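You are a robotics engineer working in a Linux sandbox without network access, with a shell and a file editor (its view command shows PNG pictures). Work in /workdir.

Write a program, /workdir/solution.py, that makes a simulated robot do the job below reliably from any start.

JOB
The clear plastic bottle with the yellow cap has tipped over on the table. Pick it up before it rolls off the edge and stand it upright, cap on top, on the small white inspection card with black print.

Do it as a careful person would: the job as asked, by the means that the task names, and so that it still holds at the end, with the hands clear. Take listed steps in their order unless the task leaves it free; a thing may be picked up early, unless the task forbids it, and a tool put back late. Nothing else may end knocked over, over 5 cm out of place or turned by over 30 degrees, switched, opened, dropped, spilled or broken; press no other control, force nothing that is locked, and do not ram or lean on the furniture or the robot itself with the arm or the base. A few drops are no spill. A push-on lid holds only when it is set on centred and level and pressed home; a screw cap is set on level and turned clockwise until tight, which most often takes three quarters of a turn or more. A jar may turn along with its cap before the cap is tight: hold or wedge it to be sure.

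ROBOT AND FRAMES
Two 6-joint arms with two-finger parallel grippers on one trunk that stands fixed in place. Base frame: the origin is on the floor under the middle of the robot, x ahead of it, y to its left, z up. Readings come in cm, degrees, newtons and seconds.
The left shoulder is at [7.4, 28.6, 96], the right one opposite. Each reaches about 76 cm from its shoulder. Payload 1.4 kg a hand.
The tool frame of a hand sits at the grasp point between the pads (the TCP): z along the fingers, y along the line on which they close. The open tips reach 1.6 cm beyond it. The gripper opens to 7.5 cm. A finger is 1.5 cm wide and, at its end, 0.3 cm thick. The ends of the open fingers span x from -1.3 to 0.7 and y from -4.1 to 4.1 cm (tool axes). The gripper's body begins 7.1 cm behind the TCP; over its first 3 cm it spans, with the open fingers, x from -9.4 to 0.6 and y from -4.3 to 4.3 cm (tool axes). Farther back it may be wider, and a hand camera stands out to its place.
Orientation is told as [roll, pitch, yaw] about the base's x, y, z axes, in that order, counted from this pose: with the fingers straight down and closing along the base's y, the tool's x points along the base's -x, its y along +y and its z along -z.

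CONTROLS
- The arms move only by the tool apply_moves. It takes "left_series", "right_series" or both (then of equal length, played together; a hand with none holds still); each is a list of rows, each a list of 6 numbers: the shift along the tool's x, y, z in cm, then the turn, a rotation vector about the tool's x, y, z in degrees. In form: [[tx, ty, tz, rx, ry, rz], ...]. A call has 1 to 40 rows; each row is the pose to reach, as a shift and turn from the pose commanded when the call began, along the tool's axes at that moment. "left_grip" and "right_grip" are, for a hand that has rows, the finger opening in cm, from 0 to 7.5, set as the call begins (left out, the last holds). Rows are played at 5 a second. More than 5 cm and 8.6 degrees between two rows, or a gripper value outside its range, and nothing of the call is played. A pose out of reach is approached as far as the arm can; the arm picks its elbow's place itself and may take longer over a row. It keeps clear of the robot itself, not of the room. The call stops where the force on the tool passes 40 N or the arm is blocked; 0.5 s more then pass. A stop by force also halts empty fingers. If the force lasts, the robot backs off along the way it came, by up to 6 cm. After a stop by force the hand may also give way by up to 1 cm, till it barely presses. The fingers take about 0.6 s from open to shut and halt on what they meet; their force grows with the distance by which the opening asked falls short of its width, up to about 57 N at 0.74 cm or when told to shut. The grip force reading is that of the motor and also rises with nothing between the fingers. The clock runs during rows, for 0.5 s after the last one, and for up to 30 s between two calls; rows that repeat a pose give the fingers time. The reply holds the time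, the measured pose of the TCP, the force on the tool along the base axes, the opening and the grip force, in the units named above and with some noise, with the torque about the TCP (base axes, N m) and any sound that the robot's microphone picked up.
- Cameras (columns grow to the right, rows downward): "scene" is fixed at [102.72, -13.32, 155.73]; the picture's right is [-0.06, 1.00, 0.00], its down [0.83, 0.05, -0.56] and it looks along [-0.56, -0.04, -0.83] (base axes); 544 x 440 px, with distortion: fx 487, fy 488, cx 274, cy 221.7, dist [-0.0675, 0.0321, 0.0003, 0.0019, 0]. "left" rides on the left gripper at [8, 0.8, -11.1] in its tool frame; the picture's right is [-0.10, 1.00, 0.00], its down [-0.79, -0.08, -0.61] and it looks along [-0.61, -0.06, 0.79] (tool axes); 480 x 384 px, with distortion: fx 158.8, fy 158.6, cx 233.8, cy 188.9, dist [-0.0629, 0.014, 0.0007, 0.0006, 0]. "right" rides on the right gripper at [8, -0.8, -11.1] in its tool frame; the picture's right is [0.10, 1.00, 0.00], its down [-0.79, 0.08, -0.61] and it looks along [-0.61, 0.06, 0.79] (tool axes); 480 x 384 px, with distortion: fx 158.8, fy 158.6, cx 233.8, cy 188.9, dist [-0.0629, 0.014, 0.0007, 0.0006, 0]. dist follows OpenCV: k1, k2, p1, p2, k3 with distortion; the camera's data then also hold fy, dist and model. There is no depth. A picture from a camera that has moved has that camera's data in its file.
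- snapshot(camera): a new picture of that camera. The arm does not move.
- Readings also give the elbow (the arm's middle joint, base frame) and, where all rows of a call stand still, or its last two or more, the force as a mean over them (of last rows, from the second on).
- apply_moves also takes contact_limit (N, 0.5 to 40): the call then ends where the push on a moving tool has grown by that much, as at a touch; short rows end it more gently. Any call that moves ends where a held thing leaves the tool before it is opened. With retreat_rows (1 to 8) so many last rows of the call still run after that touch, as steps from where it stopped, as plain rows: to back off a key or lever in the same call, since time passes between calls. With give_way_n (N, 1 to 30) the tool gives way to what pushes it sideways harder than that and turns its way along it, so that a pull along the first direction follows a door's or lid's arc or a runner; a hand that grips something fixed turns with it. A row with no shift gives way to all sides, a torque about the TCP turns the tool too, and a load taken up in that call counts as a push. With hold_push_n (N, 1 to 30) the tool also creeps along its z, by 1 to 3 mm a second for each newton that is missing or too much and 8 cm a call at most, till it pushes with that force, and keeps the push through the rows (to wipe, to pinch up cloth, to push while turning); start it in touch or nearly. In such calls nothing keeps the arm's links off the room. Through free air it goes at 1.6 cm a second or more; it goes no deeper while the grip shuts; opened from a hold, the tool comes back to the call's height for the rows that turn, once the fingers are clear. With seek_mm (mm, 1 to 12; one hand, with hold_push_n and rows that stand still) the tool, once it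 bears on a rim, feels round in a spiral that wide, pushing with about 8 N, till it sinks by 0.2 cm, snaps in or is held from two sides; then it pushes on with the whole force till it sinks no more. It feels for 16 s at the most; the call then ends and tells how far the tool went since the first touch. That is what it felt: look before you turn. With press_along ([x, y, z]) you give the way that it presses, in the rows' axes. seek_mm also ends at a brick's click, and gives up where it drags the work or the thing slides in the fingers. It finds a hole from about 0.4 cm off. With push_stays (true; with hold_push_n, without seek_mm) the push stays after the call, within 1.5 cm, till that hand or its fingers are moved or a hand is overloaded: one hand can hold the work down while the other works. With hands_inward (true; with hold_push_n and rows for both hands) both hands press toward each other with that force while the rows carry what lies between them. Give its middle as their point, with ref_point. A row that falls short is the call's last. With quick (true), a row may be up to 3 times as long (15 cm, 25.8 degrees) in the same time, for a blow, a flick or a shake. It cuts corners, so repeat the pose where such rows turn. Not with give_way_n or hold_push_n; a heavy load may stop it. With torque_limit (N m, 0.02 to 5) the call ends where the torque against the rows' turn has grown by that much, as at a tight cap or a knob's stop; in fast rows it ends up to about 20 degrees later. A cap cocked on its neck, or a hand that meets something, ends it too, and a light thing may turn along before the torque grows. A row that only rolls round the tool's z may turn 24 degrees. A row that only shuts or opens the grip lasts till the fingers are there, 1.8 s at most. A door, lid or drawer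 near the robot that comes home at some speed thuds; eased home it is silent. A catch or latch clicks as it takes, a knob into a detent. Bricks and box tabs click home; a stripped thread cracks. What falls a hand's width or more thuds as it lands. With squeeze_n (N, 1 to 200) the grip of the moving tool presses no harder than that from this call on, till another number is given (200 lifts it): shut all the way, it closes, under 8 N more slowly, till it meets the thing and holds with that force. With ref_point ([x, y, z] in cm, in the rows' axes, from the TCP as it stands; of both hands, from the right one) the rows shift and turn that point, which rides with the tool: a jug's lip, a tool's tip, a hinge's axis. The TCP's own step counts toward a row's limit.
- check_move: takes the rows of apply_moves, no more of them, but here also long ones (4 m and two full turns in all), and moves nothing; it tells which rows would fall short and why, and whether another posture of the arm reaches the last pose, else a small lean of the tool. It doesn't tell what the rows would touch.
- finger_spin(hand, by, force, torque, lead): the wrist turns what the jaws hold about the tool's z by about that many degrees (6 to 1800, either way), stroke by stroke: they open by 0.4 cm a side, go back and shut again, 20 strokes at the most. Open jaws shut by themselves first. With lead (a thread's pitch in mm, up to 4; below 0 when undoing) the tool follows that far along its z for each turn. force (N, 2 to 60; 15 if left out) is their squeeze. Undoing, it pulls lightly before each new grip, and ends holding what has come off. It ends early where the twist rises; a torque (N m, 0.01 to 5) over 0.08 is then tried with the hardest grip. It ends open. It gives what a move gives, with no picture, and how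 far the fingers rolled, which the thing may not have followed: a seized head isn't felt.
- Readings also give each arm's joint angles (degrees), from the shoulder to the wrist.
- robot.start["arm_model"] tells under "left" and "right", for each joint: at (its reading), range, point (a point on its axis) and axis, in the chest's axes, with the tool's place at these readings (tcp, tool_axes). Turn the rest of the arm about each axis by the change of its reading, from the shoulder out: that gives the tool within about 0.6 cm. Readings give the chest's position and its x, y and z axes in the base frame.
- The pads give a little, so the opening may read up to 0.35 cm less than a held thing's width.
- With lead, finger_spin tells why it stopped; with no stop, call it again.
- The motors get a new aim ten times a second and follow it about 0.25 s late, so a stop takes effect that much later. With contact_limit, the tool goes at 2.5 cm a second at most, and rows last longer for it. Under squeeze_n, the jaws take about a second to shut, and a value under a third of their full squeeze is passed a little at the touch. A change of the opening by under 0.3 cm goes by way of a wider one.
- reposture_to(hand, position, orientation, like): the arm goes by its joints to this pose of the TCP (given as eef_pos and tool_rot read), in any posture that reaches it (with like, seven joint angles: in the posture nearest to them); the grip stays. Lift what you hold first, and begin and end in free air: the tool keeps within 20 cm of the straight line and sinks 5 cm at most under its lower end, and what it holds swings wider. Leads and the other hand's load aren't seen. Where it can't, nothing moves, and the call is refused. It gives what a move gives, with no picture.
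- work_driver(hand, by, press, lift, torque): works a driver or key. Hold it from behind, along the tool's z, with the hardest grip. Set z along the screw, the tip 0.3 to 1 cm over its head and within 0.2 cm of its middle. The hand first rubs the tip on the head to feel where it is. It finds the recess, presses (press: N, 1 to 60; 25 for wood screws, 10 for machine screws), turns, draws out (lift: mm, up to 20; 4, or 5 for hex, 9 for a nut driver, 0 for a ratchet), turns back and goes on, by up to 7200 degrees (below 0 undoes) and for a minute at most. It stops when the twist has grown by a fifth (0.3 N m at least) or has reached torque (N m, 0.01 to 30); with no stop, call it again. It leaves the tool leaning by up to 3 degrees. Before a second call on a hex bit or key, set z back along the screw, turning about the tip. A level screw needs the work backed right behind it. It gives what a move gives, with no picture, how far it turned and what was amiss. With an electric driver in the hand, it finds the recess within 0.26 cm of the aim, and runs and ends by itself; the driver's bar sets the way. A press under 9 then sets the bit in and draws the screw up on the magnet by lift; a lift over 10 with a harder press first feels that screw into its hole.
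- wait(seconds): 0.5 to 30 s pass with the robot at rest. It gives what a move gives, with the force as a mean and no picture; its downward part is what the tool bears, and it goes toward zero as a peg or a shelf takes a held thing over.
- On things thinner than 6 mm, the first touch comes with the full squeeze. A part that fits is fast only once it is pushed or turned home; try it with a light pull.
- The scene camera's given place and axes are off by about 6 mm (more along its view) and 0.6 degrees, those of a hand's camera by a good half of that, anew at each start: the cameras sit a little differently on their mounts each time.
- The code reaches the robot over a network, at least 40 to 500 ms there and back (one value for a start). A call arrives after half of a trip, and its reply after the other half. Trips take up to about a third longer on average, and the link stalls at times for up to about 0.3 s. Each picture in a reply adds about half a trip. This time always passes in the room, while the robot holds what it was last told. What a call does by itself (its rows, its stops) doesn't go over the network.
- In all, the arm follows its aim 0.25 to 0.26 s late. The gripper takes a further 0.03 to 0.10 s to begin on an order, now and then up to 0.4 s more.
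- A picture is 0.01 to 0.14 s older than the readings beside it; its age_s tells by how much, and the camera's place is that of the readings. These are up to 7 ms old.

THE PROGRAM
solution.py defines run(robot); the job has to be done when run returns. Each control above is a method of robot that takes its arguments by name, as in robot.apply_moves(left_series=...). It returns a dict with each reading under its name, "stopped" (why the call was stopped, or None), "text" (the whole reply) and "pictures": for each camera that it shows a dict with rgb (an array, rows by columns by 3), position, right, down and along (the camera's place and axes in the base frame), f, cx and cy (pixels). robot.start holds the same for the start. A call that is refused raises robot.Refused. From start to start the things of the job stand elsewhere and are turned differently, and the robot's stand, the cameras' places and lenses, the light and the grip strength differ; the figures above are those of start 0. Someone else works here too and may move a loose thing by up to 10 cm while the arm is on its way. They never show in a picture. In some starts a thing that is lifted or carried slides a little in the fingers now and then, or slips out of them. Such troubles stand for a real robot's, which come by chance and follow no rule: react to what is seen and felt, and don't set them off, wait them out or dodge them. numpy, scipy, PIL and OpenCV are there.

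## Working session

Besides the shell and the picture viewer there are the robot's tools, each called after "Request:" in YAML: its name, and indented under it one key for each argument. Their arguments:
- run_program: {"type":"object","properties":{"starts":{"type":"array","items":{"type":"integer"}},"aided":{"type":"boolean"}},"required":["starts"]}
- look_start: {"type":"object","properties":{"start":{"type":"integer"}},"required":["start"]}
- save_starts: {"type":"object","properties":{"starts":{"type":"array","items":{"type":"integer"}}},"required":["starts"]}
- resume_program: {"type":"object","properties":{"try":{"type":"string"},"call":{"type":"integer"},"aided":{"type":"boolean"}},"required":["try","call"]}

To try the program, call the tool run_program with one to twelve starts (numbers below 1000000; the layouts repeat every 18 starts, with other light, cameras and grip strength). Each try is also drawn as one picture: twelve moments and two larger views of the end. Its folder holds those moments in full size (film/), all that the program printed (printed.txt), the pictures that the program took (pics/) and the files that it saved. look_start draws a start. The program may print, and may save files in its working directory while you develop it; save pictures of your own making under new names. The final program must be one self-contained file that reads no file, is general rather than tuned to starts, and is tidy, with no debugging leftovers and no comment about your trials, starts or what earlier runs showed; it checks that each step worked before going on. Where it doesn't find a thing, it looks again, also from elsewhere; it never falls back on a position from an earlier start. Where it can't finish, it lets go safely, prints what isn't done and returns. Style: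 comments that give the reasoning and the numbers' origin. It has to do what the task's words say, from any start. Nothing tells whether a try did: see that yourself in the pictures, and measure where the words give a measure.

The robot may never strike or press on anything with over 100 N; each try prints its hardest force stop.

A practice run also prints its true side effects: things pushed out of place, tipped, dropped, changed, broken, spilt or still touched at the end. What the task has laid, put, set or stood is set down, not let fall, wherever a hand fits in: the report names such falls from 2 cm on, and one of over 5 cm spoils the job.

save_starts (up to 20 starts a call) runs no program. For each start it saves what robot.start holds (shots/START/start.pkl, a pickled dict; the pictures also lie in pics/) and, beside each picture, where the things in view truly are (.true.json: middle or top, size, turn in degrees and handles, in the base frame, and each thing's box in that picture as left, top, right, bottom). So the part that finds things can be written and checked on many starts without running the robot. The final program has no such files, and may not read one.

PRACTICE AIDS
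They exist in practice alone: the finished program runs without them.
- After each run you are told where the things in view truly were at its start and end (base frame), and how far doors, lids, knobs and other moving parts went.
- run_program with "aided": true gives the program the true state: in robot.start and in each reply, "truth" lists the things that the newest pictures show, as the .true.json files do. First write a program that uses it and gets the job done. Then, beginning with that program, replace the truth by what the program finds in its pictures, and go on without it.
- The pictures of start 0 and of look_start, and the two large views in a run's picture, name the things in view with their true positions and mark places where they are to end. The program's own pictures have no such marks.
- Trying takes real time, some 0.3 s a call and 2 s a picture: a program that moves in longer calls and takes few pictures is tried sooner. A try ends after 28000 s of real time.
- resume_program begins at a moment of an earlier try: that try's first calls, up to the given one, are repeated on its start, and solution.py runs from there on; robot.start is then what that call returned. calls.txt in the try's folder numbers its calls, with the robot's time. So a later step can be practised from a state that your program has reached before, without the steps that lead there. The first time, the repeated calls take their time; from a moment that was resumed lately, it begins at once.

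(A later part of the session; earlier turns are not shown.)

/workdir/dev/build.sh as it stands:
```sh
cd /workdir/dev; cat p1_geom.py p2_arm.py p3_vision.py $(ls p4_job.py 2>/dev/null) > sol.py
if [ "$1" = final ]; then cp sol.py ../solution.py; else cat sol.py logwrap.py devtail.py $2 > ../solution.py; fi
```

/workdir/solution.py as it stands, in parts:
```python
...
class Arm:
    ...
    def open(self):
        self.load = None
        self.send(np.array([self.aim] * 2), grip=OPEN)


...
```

```bash
cd /workdir/dev && cat p4_job.py
```

```text
# ---------------------------------------------------------------------------
# Choosing grips and poses
# ---------------------------------------------------------------------------
FOOT_GRIP = 3.0     # above the foot: within reach, and leaves room for the other hand
BODY_GRIP = 7.8     # 2 cm clear of fingers at the foot, and still on the straight part
# With the bottle upright the fingers then point 25 degrees down: the hand's
# camera stays 3 cm above the table and the arm loses little of its reach.
STAND_SLANT = 115.0
LOOK_BACK = 10.0    # from this far behind its grip a hand's camera sees the whole bottle


def combinations(*choices):
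    """Every combination of the choices, as one flat array for each."""
    return [grid.ravel() for grid in np.meshgrid(*(np.asarray(c, float) for c in choices), indexing="ij")]


def round_axis(axis, side, degrees):
    """The direction `side`, turned about `axis`."""
    return dot(turn(np.asarray(degrees)[..., None] * axis), np.asarray(side)[..., None, :])


def is_upright(bottle):
    return bottle.axis[2] > 0.7


def on_table(bottle):
    """The bottle as it must rest on the table, without a camera's errors in height and tilt."""
    if is_upright(bottle):
        return Bottle([*bottle.foot[:2], TABLE_Z], UP)
    return Bottle([*bottle.foot[:2], TABLE_Z + RADIUS], across(bottle.axis, UP))


def tool_for(load, bottle, side):
    """The tool's pose that brings its load to `bottle`, with the hand toward `side`."""
    return bottle.grip(0.0, 90.0, side) @ np.linalg.inv(load.grip(0.0, 90.0, -UP))


def stand_pose(arm, card, load=None):
    """The tool's pose that stands the bottle on the middle of the card, or None if there is none."""
    bottle = Bottle(card[:3, 3], card[:3, 2])
    if load is None:
        load = bottle.moved(np.linalg.inv(bottle.grip(BODY_GRIP, STAND_SLANT, heading(0.0))))
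    turns = np.array([0.0, -10, 10, -20, 20])
    tools = tool_for(load, bottle, round_axis(UP, arm.linkage.swivel - bottle.foot, turns))
    room = arm.headroom(shifted(tools, (CARD_Z - card[2, 3]) * UP))
    good = np.flatnonzero((arm.linkage.slack(tools) > 0) & (room > 1.0))
    return tools[good[0]] if len(good) else None


def pick_pose(arm, bottle, height, slant, lean):
    """A lying bottle is gripped from above, a standing one from the shoulder's side; `lean` turns about its axis."""
    side = arm.linkage.swivel - bottle.foot if is_upright(bottle) else UP
    tools = bottle.grip(height, slant, round_axis(bottle.axis, side, lean))
    # A leaning hand grips less deeply, to keep its lower finger off the table.
    return shifted(tools, (0.03 * np.maximum(np.abs(lean) - 8, 0))[..., None] * across(UP, bottle.axis))


def look_pose(grip):
    """Behind and above a grip, so that the camera sees over the bottle's foot to the cap."""
    return shifted(backed(grip, LOOK_BACK), 6.0 * UP)


def best_pick(arm, bottle, edge, heights, slants, liked_slant):
    """(cost, (height, slant, lean)) of the best grip among the choices; the cost is infinite if none will do."""
    height, slant, lean = combinations(heights, slants, range(-28, 29, 4))
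    tools = pick_pose(arm, on_table(bottle), height, slant, lean)
    slack = np.minimum(arm.linkage.slack(tools), arm.linkage.slack(look_pose(tools)))
    centres, radii = arm.linkage.balls(tools, OPEN)
    room = np.hypot(np.maximum(edge - centres[..., 0], 0), np.maximum(centres[..., 2] - TABLE_Z, 0)) - radii
    # The fingers are guided by eye and may come close; parts far from them stray more.
    fingers, others = room[:, radii < 1].min(axis=1), room[:, radii >= 1].min(axis=1)
    cost = (abs(slant - liked_slant) / 15 + (lean / 12) ** 2
            + np.maximum(15 - slack, 0) / 8 + np.maximum(2.5 - others, 0))
    cost[(slack < 2) | (fingers < 0.1) | (others < 1.0)] = np.inf
    best = cost.argmin()
    return cost[best], (height[best], slant[best], lean[best])


def plan_pick(arms, bottle, card, edge):
    """(cost, arm, grip): a grip that can stand the bottle up, else one to hand it over, else one to shift it."""
    stands = [stand_pose(arm, card) is not None for arm in arms]
    plans = []
    for arm, itself, other in zip(arms, stands, stands[::-1]):
        kinds = [(40, [FOOT_GRIP, 5.5, BODY_GRIP], np.r_[-155:-20:10, 25:160:10], 60)]
        if other and not is_upright(bottle):
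            kinds.append((10, [FOOT_GRIP], range(24, 82, 3), 51))
        if itself:
            kinds.append((0, [BODY_GRIP], [STAND_SLANT - 5, STAND_SLANT], STAND_SLANT))
        for extra, *choices in kinds:
            cost, grip = best_pick(arm, bottle, edge, *choices)
            plans.append((cost + extra, arm, grip))
    return min(plans, key=lambda plan: plan[0])


def room_between(first, second):
    return (cdist(first[0], second[0]) - first[1][:, None] - second[1]).min()


def plan_handover(giver, taker, edge):
    """(the giver's pose, the side from which the taker grips), or None.

    The bottle points slantwise to the taker's side, low over the table and well
    inside its edge, so that a slip is a short fall. The giver holds it from
    above; the taker comes from the robot's side, a quarter turn round the
    bottle, where the two hands are farthest apart.
    """
    x, y, z, yaw, rise, lean, apart = combinations(
        edge + np.arange(1, 11.1, 2), [-6, -2, 2, 6], [83, 84.5, 86], [45, 55, 65], [10, 20, 30], [-12, 0, 12], [70, 85])
    way = giver.outward
    axis = unit(heading(-way * yaw) + np.tan(np.radians(rise))[:, None] * UP)
    bottles = Bottle(np.c_[x, way * y, z], axis)
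    sides = round_axis(axis, UP, way * (lean + apart))
    gives = tool_for(giver.load, bottles, round_axis(axis, UP, way * lean))
    takes = bottles.grip(BODY_GRIP, STAND_SLANT, sides)
    slack = np.min([giver.linkage.slack(gives), giver.linkage.slack(backed(gives, LOOK_BACK)),
                    taker.linkage.slack(takes), taker.linkage.slack(backed(takes, LOOK_BACK))], axis=0)
    room = np.minimum(giver.headroom(gives, giver.load), taker.headroom(takes))
    cost = (0.6 * (edge + 11 - x) + 0.8 * bottles.at(BODY_GRIP)[:, 2] + yaw / 20 - apart / 15
            + np.maximum(25 - slack, 0) / 4)
    cost[(slack < 12) | (room < HEADROOM) | (bottles.at(LENGTH)[:, 0] > edge + STRIP - 2)] = np.inf
    for i in np.argsort(cost)[:np.isfinite(cost).sum()]:
        if room_between(giver.linkage.balls(gives[i], OPEN), taker.linkage.balls(takes[i], OPEN)) > 1.0:
            return gives[i], sides[i]
    return None


# ---------------------------------------------------------------------------
# The job
# ---------------------------------------------------------------------------
SCENE_SPREAD, HAND_SPREAD = (0.7, 1.5), (1.5, 4.0)    # cm and degrees by which a camera misplaces the table
MAX_SETBACKS = 8
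MAX_STEPS = 30


class Job:
    def __init__(self, robot):
        self.robot = robot
        readings = dict(robot.start)
        self.arms = [Arm(robot, side, readings) for side in ("left", "right")]
        self.card = self.edge = self.clutter = None
        self.edge_seen = False
        self.first_views = {name: self.view_of(name, picture) for name, picture in robot.start["pictures"].items()}

    def other(self, arm):
        return self.arms[1 - self.arms.index(arm)]

    def holder(self):
        return next((arm for arm in self.arms if arm.load is not None), None)

    # ----- looking -----
    def view_of(self, camera, picture):
        view = View(picture, *(np.concatenate(part) for part in zip(*(arm.balls() for arm in self.arms))))
        for arm in self.arms:
            if arm.side == camera:
                if arm.gap > OPEN - 0.2:
                    arm.mount_votes += mount_votes(view, arm.tool, arm.outward)
                if np.ndim(arm.mount_votes):
                    view.place = view.place + MOUNT_SHIFTS[arm.mount_votes.argmax()] @ view.axes
        return view

    def look(self, camera):
        return self.view_of(camera, self.robot.snapshot(camera=camera)["pictures"][camera])

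    def overviews(self):
        """Views of the table: the fixed camera's, then for as long as needed the free hands' from several places."""
        yield self.first_views.pop("scene", None) or self.look("scene"), SCENE_SPREAD
        for place in ([54, 18, 100], [52, 36, 104], [50, 4, 106]):
            for arm in self.arms:
                if arm.load is None and (self.holder() is None or place[1] > 10):
                    self.send_free(arm, pose(turn([0, -35, 0]) @ FINGERS_DOWN, np.multiply(place, [1, arm.outward, 1])))
                    yield self.look(arm.side), HAND_SPREAD

    def survey(self):
        """Find the bottle, the card and the table's edge."""
        bottle = card = None
        for view, spread in self.overviews():
            bottle = bottle or find_bottle(view, spread)
            if bottle is not None:
                view = view.behind(bottle)
            if card is None:
                card = find_card(view, spread)
            if card is not None and not self.edge_seen:
                # With no edge in sight, the table is only known to reach as far as the card does.
                seen = find_edge(view, card[0, 3] - 3)
                self.edge_seen, self.edge = seen is not None, card[0, 3] - 7 if seen is None else seen
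            if bottle is not None and card is not None:
                if not self.edge_seen:
                    self.edge = min(self.edge, bottle.foot[0] - 4)
                self.card, self.clutter = card, find_clutter(view, self.edge)
                return bottle
        raise Setback("the %s is not to be seen" % ("bottle" if bottle is None else "card"))

    def find_card_again(self):
        for view, spread in self.overviews():
            card = find_card(view.behind(self.holder().held()), spread)
            if card is not None:
                self.card = card
                return
        raise Setback("the card is not to be seen")

    @staticmethod
    def see_load(arm, view, firm_spread):
        """The bottle that `arm` holds, or None. It can slide and swivel between the pads, but not toward them."""
        height = -dot(arm.load.foot, arm.load.axis)
        fits = []
        for loose_spread in ((0.8, 5.0), (1.5, 12.0), (3.0, 20.0)):
            fits.append(fit_bottle(view, arm.held(), arm.tool[:3, 1], firm_spread, loose_spread, height))
            if fits[-1][1] > 0.7:
                break
        bottle, share = max(fits, key=lambda found: found[1])
        return bottle if share > 0.5 else None

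    # ----- getting out of the way -----
    def send_free(self, arm, goal):
        """Send an empty hand somewhere, after the other one has made way if need be."""
        other = self.other(arm)
        room = min(room_between(arm.linkage.balls(tool, OPEN), other.balls()) for tool in arm.way(arm.tool, goal))
        if room < 6 and other.load is None:
            self.park(other)
        arm.travel(goal)

    @staticmethod
    def park(arm):
        """Draw an empty hand back to its own side, off the table."""
        arm.travel(pose(turn([0, -25, 0]) @ FINGERS_DOWN, [40, 30 * arm.outward, 101]), within=3.0)

    def clear_away(self):
        """Open the empty hands, draw them back along their fingers and park them."""
        for arm in self.arms:
            if arm.load is None:
                if arm.gap < OPEN - 0.2:
                    arm.open()
                if arm.tool[0, 3] > 50:
                    arm.follow(line(arm.tool, backed(arm.tool, 7.0), 1.5))
                self.park(arm)

    # ----- the steps -----
    def pick(self, bottle):
        """Grip the bottle where it rests, with two looks through the hand's camera on the way, and lift it."""
        cost, arm, grip = plan_pick(self.arms, bottle, self.card, self.edge if self.edge_seen else 0.0)
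        if not np.isfinite(cost):
            raise Setback("the bottle lies where no hand can grip it")
        self.send_free(arm, look_pose(pick_pose(arm, on_table(bottle), *grip)))
        firm = heading(0.0) if is_upright(bottle) else UP
        bottle, share = fit_bottle(self.look(arm.side), on_table(bottle), firm, (1.2, 3.5), (1.7, 5.0), grip[0])
        if share < 0.65:
            raise Setback("the bottle is no longer where it was seen")
        arm.move(shifted(backed(pick_pose(arm, bottle, *grip), 5.5), 1.5 * across(UP, bottle.axis)), 1.5, 0.8)
        bottle, share = fit_bottle(self.look(arm.side), bottle, firm, (0.5, 1.5), (0.7, 2.5), grip[0])
        if share < 0.6:
            raise Setback("the bottle is no longer before the fingers")
        arm.move(pick_pose(arm, bottle, *grip))
        if not arm.shut(bottle):
            raise Setback("the fingers missed the bottle")
        arm.follow(line(arm.tool, shifted(arm.tool, HEADROOM * UP), 1.0))

    def hand_over(self, giver, plan):
        """Pass the bottle to the other hand, which finds it with its own camera."""
        taker = self.other(giver)
        for _ in range(3):
            offer, side = plan
            giver.travel(offer)
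            taker.travel(shifted(backed(giver.held().grip(BODY_GRIP, STAND_SLANT, side), LOOK_BACK), UP))
            bottle = self.see_load(giver, self.look(taker.side), (1.0, 4.0))
            if bottle is None:
                raise Setback("the %s hand does not see the bottle it is offered" % taker.side)
            take = bottle.grip(BODY_GRIP, STAND_SLANT, side)
            if taker.headroom(take) > 1.0 and taker.linkage.slack(take) > 0:
                break
            giver.take_as_held(bottle)      # it has sunk in the fingers: offer it anew
            plan = plan_handover(giver, taker, self.edge) or plan
        else:
            raise Setback("the bottle cannot be brought within the %s hand's reach" % taker.side)
        taker.move(backed(take, 5.5), 1.5)
        bottle, share = fit_bottle(self.look(taker.side), bottle, giver.tool[:3, 1], (0.5, 2.0), (0.7, 4.0), BODY_GRIP)
        if share < 0.5:
            raise Setback("the offered bottle is no longer before the fingers")
        taker.move(bottle.grip(BODY_GRIP, STAND_SLANT, side))
        if not taker.shut(bottle):
            raise Setback("the %s hand missed the offered bottle" % taker.side)
        giver.open()
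        self.clear_away()

    @staticmethod
    def touch_down(arm, goal):
        """Lower the bottle until the hand stays behind its command, which shows that the table bears it."""
        for deeper in (0.3, 0.9, 1.5, 2.1, 2.7):
            arm.follow(line(arm.tool, shifted(goal, -deeper * UP), 0.35, 1.0))
            if arm.tool[2, 3] - (goal[2, 3] - deeper) > 0.55:
                return
        raise Setback("the table was not felt under the bottle")

    def aim_at_card(self, arm, spread):
        """See bottle and card in one picture, so that the arm's errors cancel; the pose that joins them, or None."""
        view = self.look(arm.side)
        bottle = self.see_load(arm, view, (0.3, 1.5))
        if bottle is None:
            raise Setback("the bottle is not to be seen in the %s hand" % arm.side)
        arm.load = bottle.moved(np.linalg.inv(arm.tool))
        card, share = fit(view.behind(bottle), self.card, pose(np.eye(3), arm.tool[:3, 3]), np.array(spread))
        if share < 0.75:
            return None
        self.card = card
        return stand_pose(arm, card, arm.load)

    def stand(self, arm):
        """Stand the held bottle on the card, let go and draw back; tells whether it is seen to stand there."""
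        # Stopping a little short shows more of the card, as far as the bottle stays over the table.
        short = np.clip(self.card[0, 3] - self.edge - 6, 0, 3.5)
        goal = stand_pose(arm, self.card, arm.load)
        arm.travel(shifted(goal, HEADROOM * UP - short * unit(across(goal[:3, 2], UP))))
        goal = self.aim_at_card(arm, (1.5, 1.5, 0.8, 3.0, 3.0, 3.0))
        if goal is not None:
            arm.move(shifted(goal, 1.5 * UP), 0.7)
            goal = self.aim_at_card(arm, (0.4, 0.4, 0.4, 1.0, 1.0, 1.0))
        if goal is None:
            self.find_card_again()
            raise Setback("the card is no longer where it was seen")
        self.touch_down(arm, goal)
        bottle = self.let_go(arm)
        view = self.look(arm.side)
        bottle, bottle_share = fit_bottle(view, bottle, arm.tool[:3, 1], (1.0, 3.0), (1.0, 3.0))
        card, card_share = fit(view.behind(bottle), self.card, self.card, np.array([1.0, 1.0, 0.5, 1.5, 1.5, 4.0]))
        return bottle_share > 0.6 and card_share > 0.65 and stands_on(bottle, card)

    def let_go(self, arm):
        """Open, and draw back with the bottle midway between the fingers, as it may settle to one side."""
        bottle, height = arm.held(), -dot(arm.load.foot, arm.load.axis)
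        arm.open()
        seen, share = fit_bottle(self.look(arm.side), bottle, arm.tool[:3, 1], (0.5, 3.0), (0.6, 3.0), height)
        start = arm.tool
        if share > 0.6:
            bottle = seen
            start = shifted(start, np.clip(dot(seen.at(height) - start[:3, 3], start[:3, 1]), -0.8, 0.8) * start[:3, 1])
        clear = backed(start, 5.0)
        arm.follow(np.concatenate([line(arm.tool, start, 0.3), line(start, clear, 0.8),
                                   line(clear, backed(start, LOOK_BACK + 2))]))
        return bottle

    def put_down(self, arm):
        """Put the bottle on a bare part of the strip, where and how it is best picked up again."""
        x, y, yaw, lean = combinations(self.edge + np.array([9, 12, 15]), range(-24, 25, 4), range(-180, 180, 15),
                                       [0, -12, 12])
        bottles = Bottle(np.c_[x, y, np.full(len(x), TABLE_Z + RADIUS)] - LENGTH / 2 * heading(yaw), heading(yaw))
        tools = tool_for(arm.load, bottles, round_axis(bottles.axis, UP, lean))
        spine = np.stack([bottles.at(height) for height in np.linspace(1, LENGTH, 6)], axis=1)
        good = np.flatnonzero((arm.linkage.slack(tools) > 5) & (arm.headroom(tools) > 0.1)
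                              & (spine[..., 0].min(axis=1) > self.edge + 5) & (spine[..., 0].max(axis=1) < self.edge + STRIP))
        # Lying along the edge it could roll off, lying across it cannot.
        cost = np.array([plan_pick(self.arms, bottles[i], self.card, 0.0)[0] + abs(lean[i]) / 12
                         + 2 * abs(bottles.axis[i, 1]) + abs(yaw[i]) / 45
                         + 2 * (5 - cdist(spine[i, :, :2], self.clutter[:, :2]).min(initial=5)) for i in good])
        if len(good):
            goal = tools[good[cost.argmin()]]
        else:
            goal = shifted(arm.tool, -arm.headroom(arm.tool, arm.load) * UP)
        arm.travel(shifted(goal, 2.0 * UP))
        self.touch_down(arm, goal)
        self.let_go(arm)
        self.park(arm)

    def step(self):
        """Do what comes next in the present state; tells whether the job is done."""
        arm = self.holder()
        if arm is None:
            bottle = self.survey()
            if stands_on(bottle, self.card):
                return True
            self.pick(bottle)
        elif stand_pose(arm, self.card, arm.load) is not None:
            return self.stand(arm)
        else:
            taker = self.other(arm)
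            plan = stand_pose(taker, self.card) is not None and plan_handover(arm, taker, self.edge)
            if plan:
                self.hand_over(arm, plan)
            else:
                self.put_down(arm)
        return False

    def work(self):
        setbacks, tidy = 0, True
        for _ in range(MAX_STEPS):
            try:
                if not tidy:
                    tidy = True
                    self.clear_away()
                if self.step():
                    return True
            except (Setback, self.robot.Refused) as trouble:
                print("Setback: %s." % trouble)
                setbacks, tidy = setbacks + 1, False
                if setbacks >= MAX_SETBACKS:
                    break
        return False

    def finish(self):
        """Leave nothing in the hands and the hands clear of everything."""
        try:
            self.clear_away()
            if self.holder() is not None:
                self.put_down(self.holder())
        except (Setback, self.robot.Refused) as trouble:
            print("The hands could not be cleared away: %s." % trouble)


def stands_on(bottle, card):
    """Upright, with the flat of its foot (2.2 cm in radius) on the card, to within 0.4 cm."""
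    foot = carry(np.linalg.inv(card), bottle.foot[None])[0]
    return bool(angle(bottle.axis, card[:3, 2]) < 12 and np.all(abs(foot[:2]) < CARD_SIZE / 2 - 1.8))


def run(robot):
    job = Job(robot)
    done = job.work()
    job.finish()
    print("The bottle stands on the card." if done else "Not done: the bottle does not stand on the card.")
```

```bash
cd /workdir/dev && cat logwrap.py devtail.py tl.py sheet.py common.py
```

```text
import pickle, traceback
np.set_printoptions(precision=1,suppress=True,linewidth=170)
class Spy:
    def __init__(s,robot):
        s._r=robot; s.start=robot.start; s.Refused=robot.Refused; s.log=[]; s.tag='start'; s.rd=dict(robot.start); s.truth={}; s.note(robot.start,'start',{})
    def note(s,r,name,kw):
        s.rd.update({k:v for k,v in r.items() if k!='pictures'})
        s.fresh={t['name']:t for t in r.get('truth') or []}; s.truth.update(s.fresh)
        st=[f.name for f in traceback.extract_stack()]; st=st[st.index('run')+1:-2] if 'run' in st else st
        tool={h:pose(Rotation.from_euler('xyz',s.rd[h+'_tool_rot'],degrees=True).as_matrix()@FINGERS_DOWN,s.rd[h+'_eef_pos']) for h in('left','right')}
        s.log.append(dict(tag=s.tag,name=name,kw=dict(kw),r=r,truth=s.fresh,tool=tool,stack=st,time=s.rd['time_s'],gap={h:s.rd[h+'_finger_gap'] for h in tool}))
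    def __getattr__(s,n):
        def f(**kw):
            r=getattr(s._r,n)(**kw); s.note(r,n,kw); return r
        return f
    def save(s): pickle.dump(s.log,open('log.pkl','wb'))

_run=run; _fit=fit; FITS=[]
def fit(view,guess,pivot,spread):
    t,s=_fit(view,guess,pivot,spread); st=[f.name for f in traceback.extract_stack()][-5:-1]
    FITS.append(dict(i=len(SPY.log)-1,share=s,stack=st,place=view.place,thing=(t.foot,t.axis) if isinstance(t,Bottle) else t,guess=(guess.foot,guess.axis) if isinstance(t,Bottle) else guess))
    return t,s
def run(robot):
    global SPY
    SPY=Spy(robot); FITS.clear()
    try: _run(SPY)
    finally: SPY.save(); pickle.dump(FITS,open('fits.pkl','wb'))
import sys,pickle,numpy as np
from p1_geom import *
np.set_printoptions(precision=1,suppress=True,linewidth=170)
L=pickle.load(open(f'/workdir/runs/{sys.argv[1]}/log.pkl','rb'))
a,b=(int(sys.argv[2]),int(sys.argv[3])) if len(sys.argv)>2 else (0,999); last={}
for i,e in enumerate(L):
    t=e['truth']; B=t.get('cleaner bottle'); h='left' if 'left_series' in e['kw'] else 'right'; ch=''
    for n in('pen','inspection card'):
        if n in t:
            if n in last and np.abs(np.subtract(last[n],t[n]['centre'])).max()>.25: ch+=f" {n[-4:]}->{t[n]['centre']}"
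            last[n]=t[n]['centre']
    if not a<=i<=b: continue
    nm=e['tag'] if e['tag']!='start' else '/'.join(x for x in e['stack'] if x not in('send','follow','work','attempt','_run','run'))
    if e['name']!='apply_moves': print(i,nm,e['name'],list(e['kw'].values())[:1] if e['name']!='check_move' else '',B and e['name']=='wait' and (B['centre'],B['yaw'],B['tilt']) or '',ch); continue
    print(i,nm,h[0],e['time'],len(e['kw'][h+'_series']),e['tool'][h][:3,3],'gap',e['gap'][h],B and (B['centre'],B['yaw'],B['tilt']),B and carry(np.linalg.inv(e['tool'][h]),np.array([B['centre']]))[0],ch,(e['r']['stopped'] or '')[:70],[v for k,v in e['r'].items() if 'sound' in k or 'heard' in k] or '')
import sys,pickle,cv2,numpy as np
def sheet(run,tags=None,cams=None,cols=4,scale=.8,out='/workdir/pics/a.png'):
    L=pickle.load(open(f'/workdir/runs/{run}/log.pkl','rb')); ims=[]
    for e in L:
        for c,p in (e['r'].get('pictures') or {}).items():
            if (tags and e['tag'] not in tags) or (not tags and e['tag']=='start') or (cams and c not in cams): continue
            im=p['rgb'] if c=='scene' else p['rgb'][::-1,::-1]
            im=cv2.resize(im,(int(480*scale),int(384*scale)),interpolation=cv2.INTER_AREA); cv2.putText(im,e['tag']+' '+c,(3,14),0,.5,(0,255,0)); ims.append(im)
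    while len(ims)%cols: ims.append(ims[0]*0)
    cv2.imwrite(out,np.vstack([np.hstack(ims[i:i+cols]) for i in range(0,len(ims),cols)])[...,::-1])
if __name__=='__main__': sheet(sys.argv[1],sys.argv[2].split(',') if len(sys.argv)>2 else None)
import pickle, json, numpy as np, cv2
from scipy.spatial.transform import Rotation as Rot
def load(s):
    d=pickle.load(open(f'/workdir/shots/{s}/start.pkl','rb'))
    t={}
    for c in ('left','right','scene'):
        for x in json.load(open(f'/workdir/shots/{s}/pics/000_{c}.true.json'))['things']: t[x['name']]=x
    return d,t
def proj(p,P):
    P=np.asarray(P,float)
    R=np.array([p['right'],p['down'],p['along']]); q=(P-p['position'])@R.T
    x=q[...,0]/q[...,2]; y=q[...,1]/q[...,2]; k1,k2,p1,p2,k3=p['dist']; r=x*x+y*y
    g=1+k1*r+k2*r*r+k3*r**3
    return np.stack([p['f']*(x*g+2*p1*x*y+p2*(r+2*x*x))+p['cx'],p['fy']*(y*g+p1*(r+2*y*y)+2*p2*x*y)+p['cy']],-1)
def ortho(p,z=76,x0=40,x1=115,y0=-55,y1=55,k=4):
    X,Y=np.meshgrid(np.arange(x1,x0,-1/k),np.arange(y1,y0,-1/k),indexing='ij')
    uv=proj(p,np.stack([X,Y,X*0+z],-1)).astype(np.float32)
    return cv2.remap(p['rgb'],uv[...,0],uv[...,1],cv2.INTER_LINEAR)
import glob
def pics(pat,tags=None,cams=None):
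    for f in sorted(glob.glob(f'/workdir/runs/{pat}/log.pkl')):
        L=pickle.load(open(f,'rb'))
        for i,e in enumerate(L):
            for c,p in (e['r'].get('pictures') or {}).items():
                if (tags and e['tag'] not in tags) or (cams and c not in cams): continue
                e['L']=L; e['i']=i; yield f.split('/')[-2],e,c,p
def tile(ims,cols,out='/workdir/pics/a.png'):
    ims=list(ims)
    while len(ims)%cols: ims.append(ims[0]*0)
    cv2.imwrite(out,np.vstack([np.hstack(ims[i:i+cols]) for i in range(0,len(ims),cols)])[...,::-1])
import os
STARTS=sorted(int(x) for x in os.listdir('/workdir/shots'))
np.set_printoptions(precision=1,suppress=True,linewidth=170)
def mkview(S,start,p,tool=None,gap=None):
    b=[]
    for h in('left','right'):
        T=tool[h] if tool else S.pose(Rot.from_euler('xyz',start[h+'_tool_rot'],degrees=True).as_matrix()@S.FINGERS_DOWN,start[h+'_eef_pos'])
        b.append(S.Linkage(start,h).balls(T,gap[h] if gap else 7.5))
    return S.View(p,*[np.concatenate(x) for x in zip(*b)])
def draw(S,v,things,k=2,size=150,flip=True,text='',centre=None):
    im=cv2.resize(v.picture['rgb'],None,fx=k,fy=k,interpolation=cv2.INTER_CUBIC); c=None
    for t in things:
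        if t is None: continue
        P,n,f,real=S.edges_near(v,t,3); uv=v.project(P)
        if c is None: c=v.project(S.outline(v,t)[1]).mean(0)
        for p,r in zip(uv,real): cv2.circle(im,tuple(((p+.5)*k-.5).round().astype(int)),1,(0,255,255) if r else (255,0,255),-1)
    if centre is not None: c=v.project(np.array(centre,float))
    if c is None: c=np.array([240,190])
    c=np.clip(c,0,np.array(v.tint.shape[::-1])-1)
    u,w=(c*k).astype(int); im=cv2.copyMakeBorder(im,size,size,size,size,0)[w:w+2*size,u:u+2*size]
    im=np.ascontiguousarray(im[::-1,::-1] if flip else im); cv2.putText(im,text,(2,12),0,.42,(0,255,0)); return im
def true_bottle(S,e):
    L=e['L']; c=None; cap=None
    for sg in(1,-1):
        j=e['i']
        while 0<=j<len(L) and (sg<0 or j==e['i'] or L[j]['name']=='snapshot'):
            t=L[j]['truth']
            if 'cleaner bottle' in t and c is None: c=t['cleaner bottle']
            if 'bottle cap' in t and cap is None: cap=t['bottle cap']
            if sg<0 and L[j]['name']!='snapshot': break
            j+=sg
    if c is None: return None,False
    m=np.array(c['centre']); ti=np.radians(c['tilt'])
    u=S.unit(cap['centre']-m) if cap else S.heading(c['yaw']+90.)*np.sin(ti)+S.UP*np.cos(ti)
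    return S.Bottle(m-8.8*u,u),bool(cap)
def true_card(S,e):
    for j in list(range(e['i'],-1,-1)):
        t=e['L'][j]['truth'].get('inspection card')
        if t: return S.pose(S.turn(S.UP*t['yaw']),np.array(t['centre'])+[0,0,.1])
```

```bash
cd /workdir/dev && sh build.sh && python -c "import ast;ast.parse(open('/workdir/solution.py').read())" && wc /workdir/solution.py
```

```text
 1076  6561 54010 /workdir/solution.py
```

Request:
run_program:
  starts: [0,7,16]
  aided: true

```text
start 0: the program ran to its end; ended at 57 s after 31 calls; force stops 0; side effects: none; picture: runs/007_start0/film.png
truly, at the start (base frame, cm): cleaner bottle middle [72.8, -6.0, 78.8], turned -90.0 degrees; inspection card middle [63.9, -28.1, 76.1], turned 117.0 degrees; pen middle [61.5, -5.3, 76.4], turned -90.0 degrees
truly, at the end (base frame, cm): cleaner bottle middle [64.5, -27.9, 85.0], turned -154.0 degrees; inspection card middle [64.3, -28.0, 76.1], turned 117.0 degrees; bottle cap middle [64.5, -27.9, 93.2], turned -154.0 degrees; pen middle [61.5, -5.3, 76.4], turned -90.0 degrees
The bottle stands on the card.

start 7: the program ran to its end; ended at 131 s after 76 calls; force stops 0; side effects: none; picture: runs/007_start7/film.png
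truly, at the start (base frame, cm): cleaner bottle middle [72.8, 3.9, 78.8], turned -90.0 degrees; inspection card middle [73.0, -16.4, 76.1], turned 148.0 degrees; pen middle [61.5, 4.6, 76.4], turned -90.0 degrees
truly, at the end (base frame, cm): cleaner bottle middle [73.5, -16.5, 85.0], turned -145.0 degrees; inspection card middle [73.2, -16.3, 76.1], turned 148.0 degrees; bottle cap middle [73.5, -16.5, 93.2], turned -145.0 degrees; pen middle [61.5, 4.6, 76.4], turned -90.0 degrees
Setback: the left hand did not get where it was sent.
Setback: the left hand did not get where it was sent.
Setback: the left hand did not get where it was sent.
Setback: the left hand did not get where it was sent.
The bottle stands on the card.

start 16: the program ran to its end; ended at 60 s after 30 calls; force stops 0; side effects: none; picture: runs/007_start16/film.png
truly, at the start (base frame, cm): cleaner bottle middle [67.8, 24.5, 78.8], turned -90.0 degrees; inspection card middle [58.8, 6.9, 76.1], turned -26.0 degrees; pen middle [56.5, 25.3, 76.4], turned -90.0 degrees
truly, at the end (base frame, cm): cleaner bottle middle [59.2, 7.2, 85.0], turned -121.0 degrees; inspection card middle [58.8, 6.9, 76.1], turned -26.0 degrees; pen middle [56.5, 25.3, 76.4], turned -90.0 degrees; bottle cap middle [59.2, 7.2, 93.2], turned -121.0 degrees
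The bottle stands on the card.
```

```bash
cd /workdir/dev && python tl.py 007_start0; python tl.py 007_start7 0 30
```

```text
0  start []  
1 step/pick/send_free/park/travel r 3.3 6 [ 40.1 -30.1 101. ] gap 7.48 ([72.8, -6.0, 78.8], -90.0, 91) [-19.9  24.1  34.2]   
2 step/pick/send_free/travel l 6.8 14 [57.9 -6.3 88.9] gap 7.5 ([72.8, -6.0, 78.8], -90.0, 91) [ 3.   0.9 17.7]   
3 step/pick/look snapshot ['left']  
4 step/pick/move l 9.1 5 [61.9 -6.1 82.7] gap 7.5 ([72.8, -6.0, 78.8], -90.0, 91) [-0.8  0.2 11.6]   
5 step/pick/look snapshot ['left']  
6 step/pick/move l 11.6 6 [66.3 -6.4 79.4] gap 7.5 ([72.8, -6.0, 78.8], -90.0, 91) [-2.1  0.4  6.2]   
7 step/pick/shut l 13.7 3 [66.4 -6.4 79.3] gap 5.63 ([72.8, -6.1, 78.8], -89.0, 91) [-2.2  0.2  6. ]   
8 step/pick l 15.2 4 [66.3 -6.1 81.9] gap 5.63 ([72.6, -5.9, 81.0], -89.0, 91) [-1.9  0.2  6.1]   
9 step/hand_over/travel l 19.4 17 [69.2 -4.5 86.3] gap 5.63 ([71.7, -9.9, 87.0], -148.0, 81) [-2.2 -0.2  5.6]   
10 step/hand_over/travel r 22.9 14 [ 65.4 -16.7  87.8] gap 7.48 ([71.7, -9.8, 87.0], -148.0, 81) [-0.4 -1.2  9.3]   
11 step/hand_over/look snapshot ['right']  
12 step/hand_over/move r 24.7 3 [ 67.2 -12.5  87.3] gap 7.48 ([71.8, -9.8, 87.0], -148.0, 81) [-2.  -0.9  4.9]   
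13 step/hand_over/look snapshot ['right']  
14 step/hand_over/move r 27.3 6 [70.7 -8.5 87.5] gap 7.48 ([71.8, -9.8, 87.0], -148.0, 81) [-1.5 -0.9 -0.4]   
15 step/hand_over/shut r 29.4 3 [70.9 -8.5 87.3] gap 5.63 ([71.9, -9.7, 86.8], -149.0, 81) [-1.4 -0.8 -0.4]   
16 step/hand_over/open l 30.7 2 [69.4 -4.4 86.5] gap 7.48 ([71.9, -9.7, 86.7], -149.0, 81) [-1.6 -0.1  5.6]   
17 step/hand_over/clear_away l 32.4 5 [66.   1.6 88.1] gap 7.48 ([71.9, -9.7, 86.7], -149.0, 81) [-1.7 -0.3 12.7]   
18 step/hand_over/clear_away/park/travel l 36.4 16 [ 40.   29.8 101.3] gap 7.48 ([71.9, -9.7, 86.6], -149.0, 82) [-22.4 -39.5  27. ]   
19 step/stand/travel r 40.9 19 [ 63.6 -28.6  88. ] gap 5.63 ([63.1, -28.7, 88.4], -155.0, 2) [-0.2 -0.1 -0.6]   
20 step/stand/aim_at_card/look snapshot ['right']  
21 step/stand/move r 42.6 3 [ 64.2 -28.   86.1] gap 5.63 ([63.7, -28.1, 86.6], -154.0, 2) [-0.3 -0.1 -0.6]   
22 step/stand/aim_at_card/look snapshot ['right']  
23 step/stand/touch_down r 44.8 5 [ 64.1 -28.1  84.6] gap 5.63 ([63.6, -28.0, 85.1], -154.0, 3) [-0.3  0.1 -0.6]   
24 step/stand/touch_down r 45.9 2 [ 64.3 -28.2  84.7] gap 5.63 ([63.9, -28.0, 85.1], -154.0, 4) [-0.3  0.2 -0.5]  card->[64.3, -28.0, 76.1]  
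25 step/stand/let_go/open r 47.2 2 [ 64.4 -28.2  84.7] gap 7.46 ([64.5, -27.9, 85.0], -154.0, 0) [-0.3  0.3  0. ]   
26 step/stand/let_go/look snapshot ['right']  
27 step/stand/let_go r 51.0 12 [ 53.2 -28.4  88.6] gap 7.46 ([64.5, -27.9, 85.0], -154.0, 0) [-0.2  0.1 11.9]   
28 step/stand/look snapshot ['right']  
29 finish/clear_away/park/travel l 52.8 3 [ 39.8  29.9 100.7] gap 7.48 ([64.5, -27.9, 85.0], -154.0, 0) [-16.  -57.7  24.6]   
30 finish/clear_away r 54.5 5 [ 46.6 -28.7  91. ] gap 7.46 ([64.5, -27.9, 85.0], -154.0, 0) [ 0.   0.2 18.9]   
31 finish/clear_away/park/travel r 57.2 10 [ 40.  -30.1 100.8] gap 7.46 ([64.5, -27.9, 85.0], -154.0, 0) [-15.6   2.4  24.6]   
0  start []  
1 step/pick/send_free/travel l 4.6 12 [59.3  3.9 92.2] gap 7.47 ([72.8, 3.9, 78.8], -90.0, 91) [-0.   0.1 19. ]   
2 step/pick/look snapshot ['left']  
3 step/pick/move l 7.1 7 [63.   3.4 84. ] gap 7.47 ([72.8, 3.9, 78.8], -90.0, 91) [-3.9  0.3 10.4]   
4 step/pick/look snapshot ['left']  
5 step/pick/move l 9.5 7 [65.9  4.3 79. ] gap 7.47 ([72.8, 3.9, 78.8], -90.0, 91) [-4.9 -0.7  4.8]   
6 step/pick/move l 10.8 3 [65.6  4.5 77.8] gap 7.47 ([72.8, 3.9, 78.8], -90.0, 91) [-6.1 -0.9  4. ]   
7 step/pick/move l 12.1 3 [66.3  4.1 80.9] gap 7.47 ([72.8, 3.9, 78.8], -90.0, 91) [-3.3 -0.5  6. ]   
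8 clear_away l 13.7 5 [61.5  4.  86. ] gap 7.47 ([72.8, 3.9, 78.8], -90.0, 91) [-3.2 -0.4 13. ]   
9 clear_away/park/travel l 17.4 15 [ 40.   30.1 101.1] gap 7.47 ([72.8, 3.9, 78.8], -90.0, 91) [-19.7 -26.4  34.2]   
10 clear_away/park/travel r 19.8 9 [ 40.  -30.  101.3] gap 7.46 ([72.8, 3.9, 78.8], -90.0, 91) [-19.9  34.   34.3]   
11 step/survey/overviews/look snapshot ['scene']  
12 step/pick/send_free/travel l 24.7 14 [59.4  3.7 91.9] gap 7.47 ([72.8, 3.9, 78.8], -90.0, 91) [-0.3  0.1 18.7]   
13 step/pick/look snapshot ['left']  
14 step/pick/move l 27.0 6 [62.9  3.1 84.2] gap 7.47 ([72.8, 3.9, 78.8], -90.0, 91) [-4.   0.5 10.6]   
15 step/pick/look snapshot ['left']  
16 step/pick/move l 29.6 7 [65.9  4.4 79.2] gap 7.47 ([72.8, 3.9, 78.8], -90.0, 91) [-4.9 -0.8  4.9]   
17 step/pick/move l 30.9 3 [65.5  4.6 78. ] gap 7.47 ([72.8, 3.9, 78.8], -90.0, 91) [-6.  -1.   4.2]   
18 step/pick/move l 32.1 3 [66.   4.5 80.2] gap 7.47 ([72.8, 3.9, 78.8], -90.0, 91) [-4.1 -0.9  5.6]   
19 clear_away l 33.7 5 [61.1  4.2 85.5] gap 7.47 ([72.8, 3.9, 78.8], -90.0, 91) [-4.  -0.8 12.8]   
20 clear_away/park/travel l 37.4 15 [ 39.9  30.  101.4] gap 7.47 ([72.8, 3.9, 78.8], -90.0, 91) [-19.9 -26.1  34.6]   
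21 clear_away/park/travel r 38.6 3 [ 40.  -30.1 100.7] gap 7.46 ([72.8, 3.9, 78.8], -90.0, 91) [-20.9  34.   33.4]   
22 step/survey/overviews/look snapshot ['scene']  
23 step/pick/send_free/travel l 43.3 14 [59.5  3.7 92.1] gap 7.47 ([72.8, 3.9, 78.8], -90.0, 91) [-0.   0.1 18.8]   
24 step/pick/look snapshot ['left']  
25 step/pick/move l 45.5 6 [63.1  3.1 84. ] gap 7.47 ([72.8, 3.9, 78.8], -90.0, 91) [-3.9  0.5 10.3]   
26 step/pick/look snapshot ['left']  
27 step/pick/move l 48.0 7 [65.9  4.4 78.6] gap 7.47 ([72.8, 3.9, 78.8], -90.0, 91) [-5.2 -0.7  4.4]   
28 step/pick/move l 49.1 2 [65.5  4.6 77.8] gap 7.47 ([72.8, 3.9, 78.8], -90.0, 91) [-6.1 -1.   4. ]   
29 step/pick/move l 50.3 3 [66.   4.4 80. ] gap 7.47 ([72.8, 3.9, 78.8], -90.0, 91) [-4.2 -0.8  5.5]   
30 clear_away l 52.0 5 [61.4  4.1 85.1] gap 7.47 ([72.8, 3.9, 78.8], -90.0, 91) [-4.1 -0.6 12.3]   
```

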